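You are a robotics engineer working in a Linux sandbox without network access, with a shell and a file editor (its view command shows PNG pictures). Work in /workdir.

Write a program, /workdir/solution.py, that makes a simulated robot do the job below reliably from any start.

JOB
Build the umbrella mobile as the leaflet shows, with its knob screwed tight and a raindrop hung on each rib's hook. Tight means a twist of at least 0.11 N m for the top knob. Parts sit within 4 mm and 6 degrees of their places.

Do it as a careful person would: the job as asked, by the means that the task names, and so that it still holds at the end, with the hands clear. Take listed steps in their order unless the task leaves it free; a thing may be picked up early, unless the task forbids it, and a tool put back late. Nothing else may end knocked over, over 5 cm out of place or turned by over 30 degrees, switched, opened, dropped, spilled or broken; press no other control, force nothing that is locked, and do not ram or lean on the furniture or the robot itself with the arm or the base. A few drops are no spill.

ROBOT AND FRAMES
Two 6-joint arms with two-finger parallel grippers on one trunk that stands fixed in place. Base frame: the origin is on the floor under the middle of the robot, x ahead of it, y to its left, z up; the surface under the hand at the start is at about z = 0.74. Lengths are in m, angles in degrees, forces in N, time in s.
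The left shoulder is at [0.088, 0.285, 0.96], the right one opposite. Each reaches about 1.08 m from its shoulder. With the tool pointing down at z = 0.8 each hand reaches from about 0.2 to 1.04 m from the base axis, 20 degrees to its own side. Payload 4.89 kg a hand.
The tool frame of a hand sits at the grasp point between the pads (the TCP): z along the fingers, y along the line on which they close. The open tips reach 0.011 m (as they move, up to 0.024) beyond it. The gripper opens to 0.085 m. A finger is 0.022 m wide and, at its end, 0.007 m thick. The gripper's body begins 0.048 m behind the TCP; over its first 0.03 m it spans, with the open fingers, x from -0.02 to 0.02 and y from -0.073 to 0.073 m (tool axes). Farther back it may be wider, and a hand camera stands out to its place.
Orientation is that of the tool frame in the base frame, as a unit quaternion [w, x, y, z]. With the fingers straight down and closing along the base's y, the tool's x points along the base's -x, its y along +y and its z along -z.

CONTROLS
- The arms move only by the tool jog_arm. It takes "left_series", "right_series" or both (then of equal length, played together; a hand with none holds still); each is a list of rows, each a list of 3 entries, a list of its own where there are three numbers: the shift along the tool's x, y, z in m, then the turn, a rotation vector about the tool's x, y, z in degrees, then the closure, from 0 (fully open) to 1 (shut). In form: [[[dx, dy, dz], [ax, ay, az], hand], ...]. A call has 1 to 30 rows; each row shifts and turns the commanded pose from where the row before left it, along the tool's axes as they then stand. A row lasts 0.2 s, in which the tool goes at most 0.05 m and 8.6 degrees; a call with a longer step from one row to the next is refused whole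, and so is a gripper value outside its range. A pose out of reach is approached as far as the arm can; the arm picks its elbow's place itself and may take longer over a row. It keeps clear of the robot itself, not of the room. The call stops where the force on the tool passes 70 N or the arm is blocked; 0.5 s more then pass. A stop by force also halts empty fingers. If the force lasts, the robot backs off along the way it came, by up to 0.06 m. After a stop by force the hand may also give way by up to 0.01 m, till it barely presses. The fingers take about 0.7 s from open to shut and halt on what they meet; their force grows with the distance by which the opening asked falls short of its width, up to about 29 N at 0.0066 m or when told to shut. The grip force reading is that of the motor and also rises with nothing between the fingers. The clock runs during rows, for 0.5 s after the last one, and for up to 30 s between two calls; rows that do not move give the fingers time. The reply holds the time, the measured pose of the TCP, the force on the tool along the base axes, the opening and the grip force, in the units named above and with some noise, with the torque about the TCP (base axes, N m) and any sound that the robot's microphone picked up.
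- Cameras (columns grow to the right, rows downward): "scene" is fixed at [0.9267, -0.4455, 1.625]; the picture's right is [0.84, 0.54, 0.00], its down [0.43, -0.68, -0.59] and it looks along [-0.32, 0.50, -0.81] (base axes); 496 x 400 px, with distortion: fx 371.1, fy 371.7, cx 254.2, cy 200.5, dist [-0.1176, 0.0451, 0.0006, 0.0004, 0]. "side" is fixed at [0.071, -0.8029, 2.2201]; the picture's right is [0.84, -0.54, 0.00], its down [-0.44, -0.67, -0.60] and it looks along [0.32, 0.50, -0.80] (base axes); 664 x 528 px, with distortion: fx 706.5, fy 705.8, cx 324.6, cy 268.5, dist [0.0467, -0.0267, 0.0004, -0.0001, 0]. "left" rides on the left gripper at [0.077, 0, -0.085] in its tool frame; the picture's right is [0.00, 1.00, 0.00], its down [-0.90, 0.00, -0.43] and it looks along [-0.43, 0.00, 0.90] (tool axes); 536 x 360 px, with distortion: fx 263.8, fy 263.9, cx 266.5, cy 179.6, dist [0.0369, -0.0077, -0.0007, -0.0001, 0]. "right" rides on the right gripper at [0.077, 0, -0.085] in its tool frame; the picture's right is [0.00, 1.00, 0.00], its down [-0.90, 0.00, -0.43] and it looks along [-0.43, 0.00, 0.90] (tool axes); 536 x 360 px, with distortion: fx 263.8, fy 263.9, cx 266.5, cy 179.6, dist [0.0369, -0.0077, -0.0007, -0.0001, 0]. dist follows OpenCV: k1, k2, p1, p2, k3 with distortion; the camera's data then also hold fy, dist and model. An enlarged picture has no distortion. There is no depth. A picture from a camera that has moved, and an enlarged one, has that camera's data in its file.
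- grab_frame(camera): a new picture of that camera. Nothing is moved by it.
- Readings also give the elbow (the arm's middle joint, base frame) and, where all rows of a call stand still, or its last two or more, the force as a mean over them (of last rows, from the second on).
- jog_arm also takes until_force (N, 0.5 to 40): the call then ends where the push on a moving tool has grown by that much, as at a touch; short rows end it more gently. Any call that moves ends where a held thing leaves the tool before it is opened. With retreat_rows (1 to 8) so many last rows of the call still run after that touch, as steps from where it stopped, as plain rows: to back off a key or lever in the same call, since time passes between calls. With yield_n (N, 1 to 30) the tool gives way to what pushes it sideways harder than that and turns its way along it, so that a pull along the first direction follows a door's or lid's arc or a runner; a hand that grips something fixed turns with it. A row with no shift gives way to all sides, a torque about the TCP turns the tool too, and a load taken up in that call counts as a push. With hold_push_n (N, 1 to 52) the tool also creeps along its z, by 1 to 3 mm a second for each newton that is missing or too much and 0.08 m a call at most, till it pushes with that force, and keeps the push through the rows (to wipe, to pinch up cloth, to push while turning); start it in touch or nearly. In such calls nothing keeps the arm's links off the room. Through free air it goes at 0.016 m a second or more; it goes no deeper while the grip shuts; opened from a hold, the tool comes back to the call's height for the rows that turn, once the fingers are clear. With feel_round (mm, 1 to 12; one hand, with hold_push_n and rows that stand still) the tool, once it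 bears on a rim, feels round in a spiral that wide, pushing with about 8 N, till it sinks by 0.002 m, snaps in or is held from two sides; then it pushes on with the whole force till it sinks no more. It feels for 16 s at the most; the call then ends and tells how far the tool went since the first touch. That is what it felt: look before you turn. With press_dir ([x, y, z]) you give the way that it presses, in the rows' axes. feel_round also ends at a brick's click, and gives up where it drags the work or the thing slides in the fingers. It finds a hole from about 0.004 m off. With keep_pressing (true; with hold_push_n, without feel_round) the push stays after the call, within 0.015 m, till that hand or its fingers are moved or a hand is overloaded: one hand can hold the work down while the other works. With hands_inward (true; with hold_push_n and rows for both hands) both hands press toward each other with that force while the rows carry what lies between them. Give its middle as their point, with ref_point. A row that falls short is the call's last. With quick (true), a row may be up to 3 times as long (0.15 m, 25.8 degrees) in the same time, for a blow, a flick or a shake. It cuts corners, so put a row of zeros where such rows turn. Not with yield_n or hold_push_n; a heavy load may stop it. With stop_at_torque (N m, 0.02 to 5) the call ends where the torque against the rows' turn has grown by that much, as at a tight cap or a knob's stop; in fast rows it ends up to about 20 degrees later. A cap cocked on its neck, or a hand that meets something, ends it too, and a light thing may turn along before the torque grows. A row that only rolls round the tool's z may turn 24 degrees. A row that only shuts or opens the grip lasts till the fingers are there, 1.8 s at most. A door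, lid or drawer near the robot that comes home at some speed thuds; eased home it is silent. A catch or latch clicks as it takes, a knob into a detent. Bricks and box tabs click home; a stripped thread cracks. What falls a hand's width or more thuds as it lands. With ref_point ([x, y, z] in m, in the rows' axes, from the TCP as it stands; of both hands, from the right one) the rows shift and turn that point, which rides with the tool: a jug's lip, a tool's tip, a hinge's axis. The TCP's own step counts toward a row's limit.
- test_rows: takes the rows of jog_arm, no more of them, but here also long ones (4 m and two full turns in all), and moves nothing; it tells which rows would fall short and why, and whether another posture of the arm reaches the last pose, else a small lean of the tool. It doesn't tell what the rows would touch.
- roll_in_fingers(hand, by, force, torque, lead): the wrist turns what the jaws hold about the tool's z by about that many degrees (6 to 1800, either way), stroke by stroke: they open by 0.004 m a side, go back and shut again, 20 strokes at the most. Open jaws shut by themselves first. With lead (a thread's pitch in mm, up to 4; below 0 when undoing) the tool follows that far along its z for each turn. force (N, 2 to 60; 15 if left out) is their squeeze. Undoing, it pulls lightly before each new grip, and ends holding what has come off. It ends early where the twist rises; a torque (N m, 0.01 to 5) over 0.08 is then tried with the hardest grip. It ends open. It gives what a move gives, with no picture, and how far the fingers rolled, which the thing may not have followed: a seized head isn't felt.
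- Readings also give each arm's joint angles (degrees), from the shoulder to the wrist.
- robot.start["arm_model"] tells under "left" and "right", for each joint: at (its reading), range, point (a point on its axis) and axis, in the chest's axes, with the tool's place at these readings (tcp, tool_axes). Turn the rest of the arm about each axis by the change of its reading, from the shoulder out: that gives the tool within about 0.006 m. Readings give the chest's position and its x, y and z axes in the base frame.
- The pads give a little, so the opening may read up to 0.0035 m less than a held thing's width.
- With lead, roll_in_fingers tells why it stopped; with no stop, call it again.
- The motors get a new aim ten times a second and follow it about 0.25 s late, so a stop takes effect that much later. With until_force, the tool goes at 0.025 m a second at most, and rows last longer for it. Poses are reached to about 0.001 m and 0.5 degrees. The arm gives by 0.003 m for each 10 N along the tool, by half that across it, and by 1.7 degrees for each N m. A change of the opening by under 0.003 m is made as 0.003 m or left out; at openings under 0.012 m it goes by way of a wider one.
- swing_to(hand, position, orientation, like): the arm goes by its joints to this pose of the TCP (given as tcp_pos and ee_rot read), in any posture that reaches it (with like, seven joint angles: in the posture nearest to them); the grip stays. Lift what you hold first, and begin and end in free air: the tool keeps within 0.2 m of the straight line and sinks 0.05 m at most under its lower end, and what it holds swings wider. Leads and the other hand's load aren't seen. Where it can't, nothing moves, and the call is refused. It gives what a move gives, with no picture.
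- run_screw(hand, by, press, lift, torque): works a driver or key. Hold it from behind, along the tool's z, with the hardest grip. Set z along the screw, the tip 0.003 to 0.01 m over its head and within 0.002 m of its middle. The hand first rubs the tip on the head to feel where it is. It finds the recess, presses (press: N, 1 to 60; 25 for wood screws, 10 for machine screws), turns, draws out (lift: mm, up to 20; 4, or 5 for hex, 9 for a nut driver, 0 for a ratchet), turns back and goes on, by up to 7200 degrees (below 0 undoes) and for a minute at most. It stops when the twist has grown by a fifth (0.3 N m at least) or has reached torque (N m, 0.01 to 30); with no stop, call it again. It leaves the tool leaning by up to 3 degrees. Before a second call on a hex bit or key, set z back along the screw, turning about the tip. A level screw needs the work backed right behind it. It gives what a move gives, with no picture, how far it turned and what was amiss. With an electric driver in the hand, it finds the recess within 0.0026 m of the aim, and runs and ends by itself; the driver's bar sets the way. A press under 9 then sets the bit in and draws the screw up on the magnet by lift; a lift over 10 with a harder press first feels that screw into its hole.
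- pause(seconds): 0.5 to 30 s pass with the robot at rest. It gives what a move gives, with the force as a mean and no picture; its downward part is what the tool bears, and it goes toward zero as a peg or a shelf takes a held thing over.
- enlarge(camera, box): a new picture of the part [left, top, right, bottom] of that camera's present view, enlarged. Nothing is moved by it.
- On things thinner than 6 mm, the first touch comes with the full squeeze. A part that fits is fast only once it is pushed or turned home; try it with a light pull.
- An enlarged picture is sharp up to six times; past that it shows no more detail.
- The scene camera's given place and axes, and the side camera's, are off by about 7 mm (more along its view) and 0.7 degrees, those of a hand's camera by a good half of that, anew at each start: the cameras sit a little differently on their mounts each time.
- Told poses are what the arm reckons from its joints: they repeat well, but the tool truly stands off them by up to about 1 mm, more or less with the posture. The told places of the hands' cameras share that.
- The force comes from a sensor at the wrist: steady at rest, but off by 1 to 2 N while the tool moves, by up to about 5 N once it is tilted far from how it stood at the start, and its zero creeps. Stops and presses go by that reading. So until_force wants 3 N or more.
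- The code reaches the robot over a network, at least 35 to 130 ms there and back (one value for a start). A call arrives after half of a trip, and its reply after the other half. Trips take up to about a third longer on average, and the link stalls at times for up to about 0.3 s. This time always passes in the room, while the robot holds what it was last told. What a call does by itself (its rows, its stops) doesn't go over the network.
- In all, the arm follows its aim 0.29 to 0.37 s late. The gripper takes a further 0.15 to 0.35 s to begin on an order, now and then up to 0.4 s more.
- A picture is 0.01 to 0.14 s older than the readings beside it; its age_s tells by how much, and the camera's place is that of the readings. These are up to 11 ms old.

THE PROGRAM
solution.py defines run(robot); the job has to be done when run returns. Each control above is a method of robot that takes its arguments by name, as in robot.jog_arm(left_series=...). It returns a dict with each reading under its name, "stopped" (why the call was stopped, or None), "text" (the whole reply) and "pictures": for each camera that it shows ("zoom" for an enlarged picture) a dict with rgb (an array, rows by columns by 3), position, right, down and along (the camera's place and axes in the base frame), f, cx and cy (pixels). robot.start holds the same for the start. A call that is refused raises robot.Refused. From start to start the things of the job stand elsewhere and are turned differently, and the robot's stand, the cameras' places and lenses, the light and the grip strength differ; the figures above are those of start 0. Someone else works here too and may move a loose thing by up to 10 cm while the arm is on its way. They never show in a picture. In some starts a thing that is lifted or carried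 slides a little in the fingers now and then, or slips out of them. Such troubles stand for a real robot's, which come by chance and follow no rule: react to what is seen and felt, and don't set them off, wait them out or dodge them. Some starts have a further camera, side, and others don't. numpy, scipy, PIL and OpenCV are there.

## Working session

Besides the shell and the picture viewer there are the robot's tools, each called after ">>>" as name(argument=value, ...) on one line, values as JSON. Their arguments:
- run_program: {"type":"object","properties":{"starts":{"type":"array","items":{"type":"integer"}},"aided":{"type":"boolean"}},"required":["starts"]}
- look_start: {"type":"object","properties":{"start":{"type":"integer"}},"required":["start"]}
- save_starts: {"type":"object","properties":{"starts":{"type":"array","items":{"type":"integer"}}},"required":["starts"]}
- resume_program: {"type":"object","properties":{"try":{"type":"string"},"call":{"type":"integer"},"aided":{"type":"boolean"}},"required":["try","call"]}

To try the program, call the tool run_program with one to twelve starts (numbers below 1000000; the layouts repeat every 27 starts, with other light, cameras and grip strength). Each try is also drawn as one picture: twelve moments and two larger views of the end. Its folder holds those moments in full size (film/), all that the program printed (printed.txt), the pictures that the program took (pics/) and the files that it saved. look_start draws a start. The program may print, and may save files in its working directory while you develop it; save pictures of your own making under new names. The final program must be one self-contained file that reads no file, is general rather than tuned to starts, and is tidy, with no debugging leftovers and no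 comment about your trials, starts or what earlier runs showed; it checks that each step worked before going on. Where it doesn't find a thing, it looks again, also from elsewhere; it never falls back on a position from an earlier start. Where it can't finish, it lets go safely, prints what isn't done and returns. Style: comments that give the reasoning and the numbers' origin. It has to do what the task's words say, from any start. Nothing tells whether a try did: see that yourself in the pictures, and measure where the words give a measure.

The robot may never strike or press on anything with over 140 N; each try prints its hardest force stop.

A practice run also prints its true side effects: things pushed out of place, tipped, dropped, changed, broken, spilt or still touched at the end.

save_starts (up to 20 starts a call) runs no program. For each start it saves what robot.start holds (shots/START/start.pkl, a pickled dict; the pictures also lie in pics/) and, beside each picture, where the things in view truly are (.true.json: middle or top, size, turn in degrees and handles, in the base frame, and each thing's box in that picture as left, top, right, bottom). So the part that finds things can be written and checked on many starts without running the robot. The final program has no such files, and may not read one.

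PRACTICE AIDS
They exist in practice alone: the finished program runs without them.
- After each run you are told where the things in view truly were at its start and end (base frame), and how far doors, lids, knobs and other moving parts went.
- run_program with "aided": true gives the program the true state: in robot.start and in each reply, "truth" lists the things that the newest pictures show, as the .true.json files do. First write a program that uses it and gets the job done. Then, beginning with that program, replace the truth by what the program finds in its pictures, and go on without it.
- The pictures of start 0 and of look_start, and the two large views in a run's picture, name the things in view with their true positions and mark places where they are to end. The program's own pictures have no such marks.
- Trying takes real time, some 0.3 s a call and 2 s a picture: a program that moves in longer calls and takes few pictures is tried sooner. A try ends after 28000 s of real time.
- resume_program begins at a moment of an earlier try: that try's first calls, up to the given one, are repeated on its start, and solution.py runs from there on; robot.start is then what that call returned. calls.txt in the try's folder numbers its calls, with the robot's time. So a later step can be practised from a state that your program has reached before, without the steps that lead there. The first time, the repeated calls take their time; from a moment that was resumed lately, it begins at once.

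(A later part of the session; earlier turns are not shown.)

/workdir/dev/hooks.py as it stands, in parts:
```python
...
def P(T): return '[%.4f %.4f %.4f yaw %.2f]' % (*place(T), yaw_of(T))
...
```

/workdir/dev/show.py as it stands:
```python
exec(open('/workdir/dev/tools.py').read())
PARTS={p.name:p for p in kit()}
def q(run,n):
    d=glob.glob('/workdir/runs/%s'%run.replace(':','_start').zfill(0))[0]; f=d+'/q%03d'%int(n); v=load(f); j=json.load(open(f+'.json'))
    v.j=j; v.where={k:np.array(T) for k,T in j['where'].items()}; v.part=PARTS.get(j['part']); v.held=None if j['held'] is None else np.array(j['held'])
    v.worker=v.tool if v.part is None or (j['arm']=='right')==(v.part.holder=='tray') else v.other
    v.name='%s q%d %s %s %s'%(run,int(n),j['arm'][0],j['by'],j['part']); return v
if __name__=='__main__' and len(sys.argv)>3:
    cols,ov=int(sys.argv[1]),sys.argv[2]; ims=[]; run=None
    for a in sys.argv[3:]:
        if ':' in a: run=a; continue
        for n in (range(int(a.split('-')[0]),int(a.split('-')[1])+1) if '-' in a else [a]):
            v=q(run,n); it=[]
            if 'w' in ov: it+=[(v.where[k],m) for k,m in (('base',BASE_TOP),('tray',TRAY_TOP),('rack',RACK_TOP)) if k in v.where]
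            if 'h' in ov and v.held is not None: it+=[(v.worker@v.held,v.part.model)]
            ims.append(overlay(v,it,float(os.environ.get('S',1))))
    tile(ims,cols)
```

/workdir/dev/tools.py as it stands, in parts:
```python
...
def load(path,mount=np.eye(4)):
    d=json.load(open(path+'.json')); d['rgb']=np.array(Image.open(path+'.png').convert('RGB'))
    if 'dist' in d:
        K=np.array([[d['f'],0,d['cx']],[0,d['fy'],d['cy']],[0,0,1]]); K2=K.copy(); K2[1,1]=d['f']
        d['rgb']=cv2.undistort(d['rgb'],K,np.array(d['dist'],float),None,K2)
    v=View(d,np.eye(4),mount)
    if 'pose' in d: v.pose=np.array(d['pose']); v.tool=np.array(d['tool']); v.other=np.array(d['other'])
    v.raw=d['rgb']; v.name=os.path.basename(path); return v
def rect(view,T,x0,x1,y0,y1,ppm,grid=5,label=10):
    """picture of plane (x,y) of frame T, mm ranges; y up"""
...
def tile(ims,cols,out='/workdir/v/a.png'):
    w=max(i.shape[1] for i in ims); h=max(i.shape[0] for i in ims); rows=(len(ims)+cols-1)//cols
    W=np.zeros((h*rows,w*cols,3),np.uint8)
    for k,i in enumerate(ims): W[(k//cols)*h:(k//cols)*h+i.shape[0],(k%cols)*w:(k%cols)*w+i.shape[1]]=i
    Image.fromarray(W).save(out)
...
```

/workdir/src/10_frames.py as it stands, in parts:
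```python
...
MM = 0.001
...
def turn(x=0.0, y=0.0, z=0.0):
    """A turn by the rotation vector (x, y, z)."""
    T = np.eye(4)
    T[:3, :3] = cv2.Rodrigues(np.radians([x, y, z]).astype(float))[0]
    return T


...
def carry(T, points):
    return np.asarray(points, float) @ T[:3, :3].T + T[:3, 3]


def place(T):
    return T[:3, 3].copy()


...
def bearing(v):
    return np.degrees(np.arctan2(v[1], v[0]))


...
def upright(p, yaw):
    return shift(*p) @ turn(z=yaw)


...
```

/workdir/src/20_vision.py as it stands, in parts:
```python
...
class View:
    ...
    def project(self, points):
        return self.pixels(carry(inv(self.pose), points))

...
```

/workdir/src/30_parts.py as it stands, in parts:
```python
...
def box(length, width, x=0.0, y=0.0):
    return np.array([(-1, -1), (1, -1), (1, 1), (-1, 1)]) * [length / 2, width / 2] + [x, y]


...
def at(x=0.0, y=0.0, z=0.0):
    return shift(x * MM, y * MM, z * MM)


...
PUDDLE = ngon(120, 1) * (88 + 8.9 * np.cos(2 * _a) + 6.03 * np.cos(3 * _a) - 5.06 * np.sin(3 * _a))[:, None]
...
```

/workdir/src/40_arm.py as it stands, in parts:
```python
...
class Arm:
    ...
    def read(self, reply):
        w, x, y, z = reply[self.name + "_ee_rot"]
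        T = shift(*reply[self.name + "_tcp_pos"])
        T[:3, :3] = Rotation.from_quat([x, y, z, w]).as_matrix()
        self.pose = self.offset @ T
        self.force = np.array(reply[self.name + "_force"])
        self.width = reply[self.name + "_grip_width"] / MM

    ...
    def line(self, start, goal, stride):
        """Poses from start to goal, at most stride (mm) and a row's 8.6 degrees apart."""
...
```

View /workdir/v/a.png

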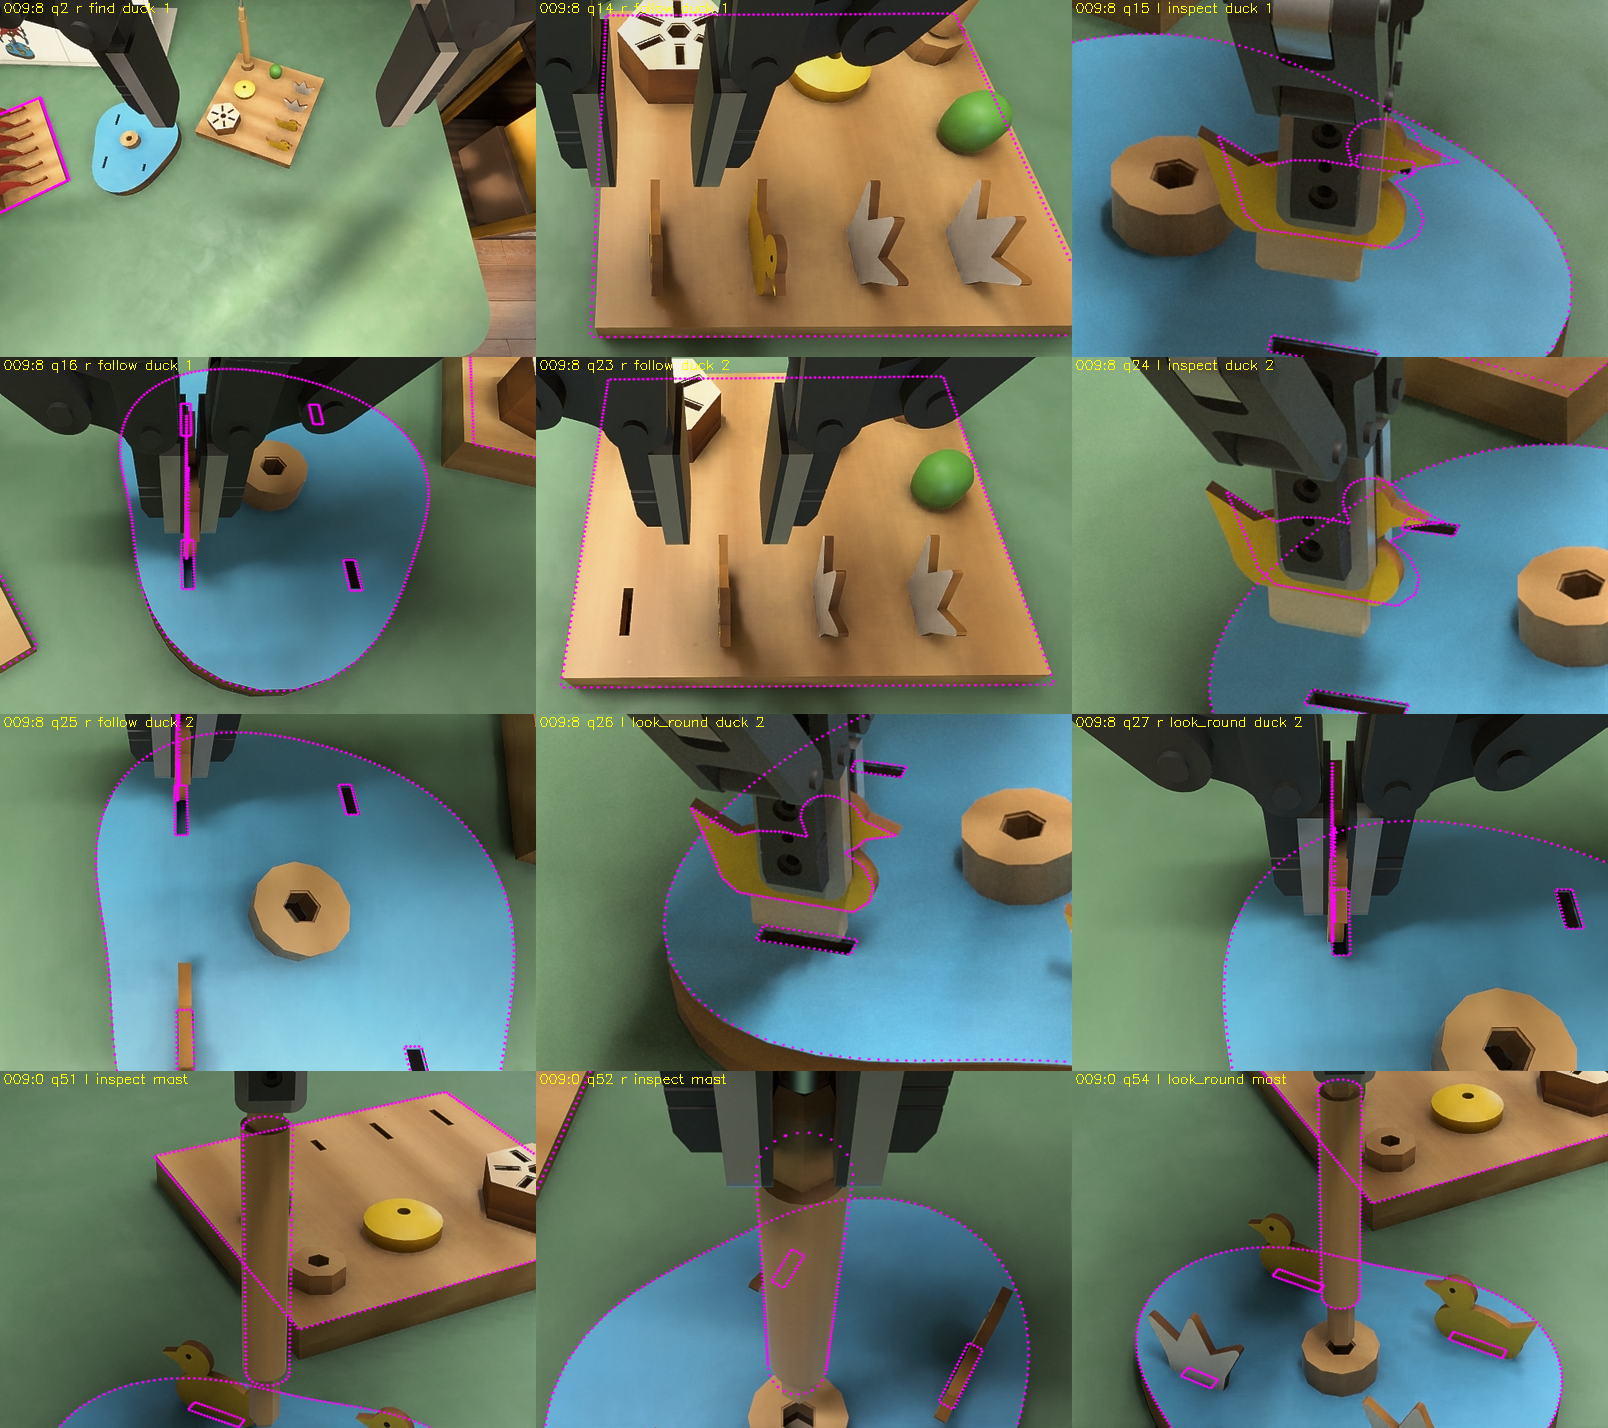

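```bash
cd /workdir && cat > dev/rep.py <<'EOF'
import sys,re,glob
run,arm=sys.argv[1],sys.argv[2]; a,b=map(int,sys.argv[3].split('-'))
t=open('/workdir/runs/%s/replies.txt'%run.replace(':','_start')).read()
for blk in re.split(r'(?m)^(?=c\d+ )',t):
    m=re.match(r'c(\d+) ',blk)
    if not m or not a<=int(m.group(1))<=b or ' enlarge ' in blk.splitlines()[0]: continue
    out=[]
    for l in blk.splitlines():
        if re.match(r'(left|right)_(elbow|joint|finger_f)|chest|(left|right) joints allow',l): continue
        if re.match(r'(left|right)_',l):
            if l.startswith(arm): out.append(l.split(': ')[1].replace(' ',''))
        else: out.append(l[:260].replace('the force on the tool changed by as much as was asked; the commanded pose now lies on the row\'s line, as far along as the tool got','TOUCH').replace('time: ','t'))
    print(' '.join(out))
EOF
python3 dev/rep.py 009:8 right 58-66; python3 dev/rep.py 009:8 right 38-46;  python3 dev/rep.py 009:0 right 130-136; python3 - <<'EOF'
exec(open('/workdir/dev/show.py').read())
ims=[]
for r,n in (('009:8',26),('009:8',27),('009:8',28),('009:8',29)):
    v=q(r,n); im=v.raw[::-1,::-1]; 
    c=v.project(place(v.worker@v.held@at(z=-8))); c=(np.array([535,356])-c).astype(int)
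    x0=int(np.clip(c[0]-90,0,356)); y0=int(np.clip(c[1]-60,0,237))
    ims.append(cv2.resize(im[y0:y0+120,x0:x0+180],None,fx=4,fy=4,interpolation=cv2.INTER_CUBIC))
tile(ims,2)
EOF
```

```text
c58 jog_arm {} t113.0 [0.8157,0.1091,0.8326] [0.014,0.029,0.999,0.011] [-0.1,-1.0,0.2] [0.02,-0.91,0.08] [0.13,-0.01,0.01] 0.004
c60 jog_arm {} t114.7 [0.8162,0.1082,0.8119] [0.011,0.029,0.999,0.011] [-0.9,-0.6,0.4] [-0.57,-0.33,0.08] [0.08,-0.15,0.0] 0.004
c61 jog_arm {} t116.1 [0.8159,0.11,0.8116] [0.01,0.029,0.999,0.01] [-0.9,-0.3,0.2] [-0.68,-0.44,0.39] [0.04,-0.14,0.0] 0.004
c64 jog_arm {'until_force': 6} t118.3 [0.8161,0.1098,0.8074] [0.011,0.029,0.999,0.011] [-0.2,-0.5,0.9] [0.09,-0.08,0.02] 0.004 stopped in row 5 (right hand): TOUCH
c38 jog_arm {} t80.5 [0.7242,0.1145,0.8123] [-0.005,0.03,1.0,0.0] [-0.4,-0.1,0.2] [-0.35,-0.02,-0.16] [0.01,-0.07,0.0] 0.004
c39 jog_arm {} t81.9 [0.723,0.1156,0.8134] [-0.005,0.03,1.0,0.0] [0.4,-0.1,0.4] [0.32,-0.19,0.32] [0.01,0.05,0.0] 0.004
c42 jog_arm {'until_force': 6} t84.8 [0.7236,0.115,0.7961] [-0.004,0.03,1.0,-0.001] [0.2,-0.7,0.9] [-0.04,-0.1,-0.02] 0.004 stopped in row 8 (right hand): TOUCH
c43 jog_arm {'until_force': 10} t86.2 [0.7237,0.115,0.7961] [-0.004,0.03,1.0,-0.001] [0.1,-0.7,0.9] [-0.07,-0.07,-0.02] 0.004 stopped in row 2 (right hand): TOUCH
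c46 jog_arm {} t88.4 [0.7234,0.1162,0.7961] [-0.004,0.03,1.0,-0.001] [-0.6,0.0,0.2] [-0.33,-0.28,0.11] [-0.01,-0.09,0.0] 0.0141
c130 jog_arm {} t212.4 [0.6484,0.0205,0.9383] [-0.001,-0.103,0.995,0.006] [-1.1,-0.3,-0.2] [-0.6,-0.03,-0.58] [0.05,-0.16,0.0] 0.0099
c131 jog_arm {} t213.8 [0.6497,0.0202,0.9391] [-0.001,-0.103,0.995,0.006] [-0.6,-0.6,-1.0] [-0.78,-0.6,-0.87] [0.09,-0.09,-0.02] 0.0099
c134 jog_arm {'until_force': 6} t217.3 [0.65,0.0203,0.9122] [-0.001,-0.103,0.995,0.006] [0.6,-0.6,0.5] [0.11,-0.04,-0.02] 0.0099 stopped in row 13 (right hand): TOUCH
c135 jog_arm {'until_force': 10} t218.7 [0.6505,0.0205,0.9122] [0.0,-0.103,0.995,0.005] [-0.1,0.0,1.0] [0.02,-0.16,-0.02] 0.0099 stopped in row 4 (right hand): TOUCH
```

View /workdir/v/a.png

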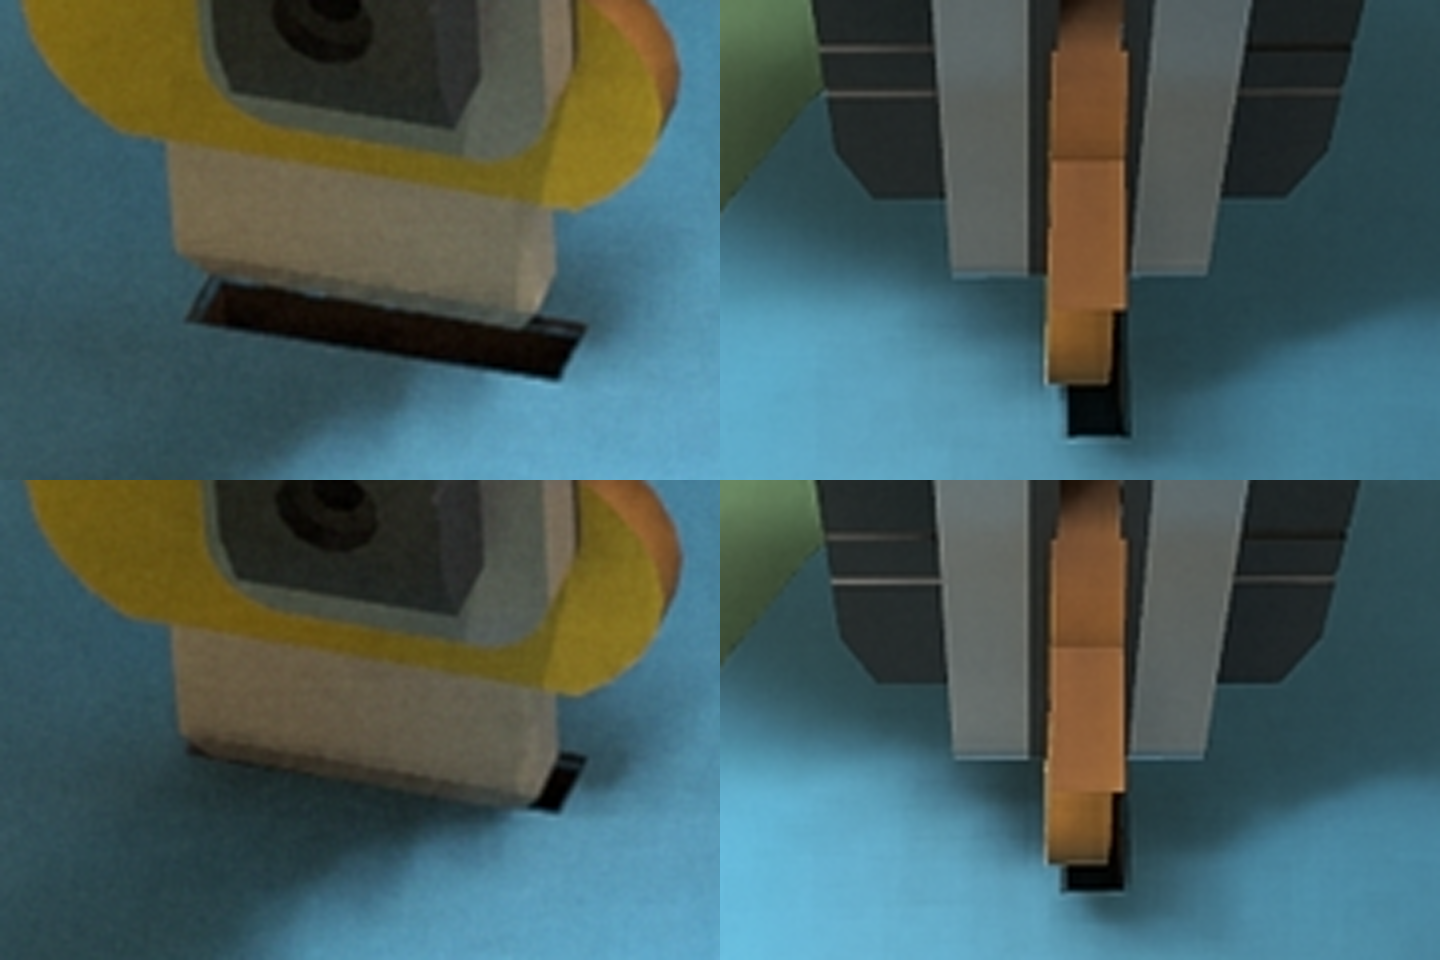

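```bash
cd /workdir && cat > dev/t.py <<'EOF'
exec(open('/workdir/dev/show.py').read())
import pickle
v=q('009:0',56); B=v.where['base']; e=place(v.pose)-place(B)
F=upright(place(B),bearing(e)+90)@turn(x=90)
v2=q('009:0',54)
tile([rect(v,F,-25,25,0,60,12,grid=2,label=10),rect(v,F,-25,25,90,150,12,grid=2,label=10),rect(v2,F,-25,25,0,60,12,grid=2,label=10)],3)
LAY={}
for s in range(14):
    th={}
    for c in ('scene','left','right','side'):
        f=f'shots/{s}/pics/000_{c}.true.json'
        if os.path.exists(f):
            for t in json.load(open(f))['things']: th.setdefault(t['name'],[]).append(t)
    b=th['puddle base'][0]; B=upright([*b['centre'][:2],.762],b['yaw'])@at(-6,-3.5)
    m=th['mobile mast'][0]; T=upright([*m['centre'][:2],.76],m['yaw'])@at(66,-79)
    r=min(th['umbrella rib'],key=lambda t:(turn(z=-t['yaw'])[:2,:2]@t['centre'][:2])[1]); K=upright([*r['centre'][:2],.748],r['yaw'])@at(-36.5,90)
    LAY[s]=(B,T,K); rho=lambda p,sd:np.sqrt(np.sum((p[:2]-[.06,.42*sd])**2)-.133**2)
    print(s,place(B)[:2],'L %.3f R %.3f'%(rho(place(B),1),rho(place(B),-1)),'mast %.3f splash %.3f rib6 %.3f drop6 %.3f'%(rho(place(T@at(-66,79)),-1),rho(place(T@at(68,55)),-1),rho(place(K@at(2,90)),1),rho(place(K@at(-78,90)),1)),place(T)[:2],place(K)[:2])
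pickle.dump(LAY,open('dev/lay.pkl','wb'))
ims=[]
for s,(B,T,K) in LAY.items():
    im=np.full((280,400,3),255,np.uint8); px=lambda P:np.round(np.c_[200-P[:,1]*400,280-(P[:,0]-.35)*400]).astype(np.int32)
    for M,c in ((B,PUDDLE),(T,box(200,216)),(K,box(230,220))): cv2.polylines(im,[px(carry(M,np.c_[c,0*c[:,0]]*MM))],True,(0,0,0))
    for x in (.5,.6,.7,.8): cv2.line(im,(190,int(280-(x-.35)*400)),(210,int(280-(x-.35)*400)),(255,0,0))
    cv2.putText(im,str(s),(5,15),0,.5,(0,0,255)); ims.append(im)
tile(ims,4,'/workdir/v/b.png')
EOF
python3 dev/t.py
```

```text
0 [0.652 0.021] L 0.702 R 0.726 mast 0.638 splash 0.656 rib6 0.760 drop6 0.750 [ 0.628 -0.249] [0.725 0.267]
1 [ 0.741 -0.043] L 0.813 R 0.767 mast 0.787 splash 0.744 rib6 0.679 drop6 0.697 [ 0.753 -0.274] [0.638 0.245]
2 [ 0.708 -0.021] L 0.773 R 0.749 mast 0.779 splash 0.723 rib6 0.655 drop6 0.609 [ 0.742 -0.281] [0.637 0.263]
3 [0.447 0.01 ] L 0.548 R 0.563 mast 0.624 splash 0.548 rib6 0.648 drop6 0.636 [ 0.578 -0.274] [0.612 0.266]
4 [ 0.602 -0.01 ] L 0.680 R 0.667 mast 0.614 splash 0.636 rib6 0.687 drop6 0.679 [ 0.618 -0.294] [0.657 0.29 ]
5 [ 0.561 -0.041] L 0.668 R 0.613 mast 0.820 splash 0.737 rib6 0.672 drop6 0.652 [ 0.775 -0.279] [0.639 0.268]
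6 [0.813 0.051] L 0.828 R 0.879 mast 0.789 splash 0.758 rib6 0.861 drop6 0.844 [ 0.746 -0.218] [0.839 0.337]
7 [ 0.741 -0.02 ] L 0.800 R 0.779 mast 0.732 splash 0.705 rib6 0.700 drop6 0.720 [ 0.698 -0.249] [0.666 0.268]
8 [0.77 0.07] L 0.780 R 0.853 mast 0.928 splash 0.829 rib6 0.742 drop6 0.701 [ 0.859 -0.181] [0.734 0.344]
9 [0.675 0.01 ] L 0.727 R 0.738 mast 0.770 splash 0.725 rib6 0.623 drop6 0.587 [ 0.727 -0.243] [0.601 0.278]
10 [0.633 0.048] L 0.670 R 0.728 mast 0.763 splash 0.696 rib6 0.864 drop6 0.863 [ 0.701 -0.204] [0.839 0.331]
11 [ 0.623 -0.005] L 0.692 R 0.686 mast 0.758 splash 0.740 rib6 0.700 drop6 0.688 [ 0.737 -0.284] [0.665 0.263]
12 [0.787 0.032] L 0.813 R 0.846 mast 0.767 splash 0.684 rib6 0.858 drop6 0.866 [ 0.707 -0.221] [0.83  0.304]
13 [ 0.695 -0.013] L 0.757 R 0.742 mast 0.854 splash 0.839 rib6 0.894 drop6 0.863 [ 0.834 -0.275] [0.869 0.279]
```

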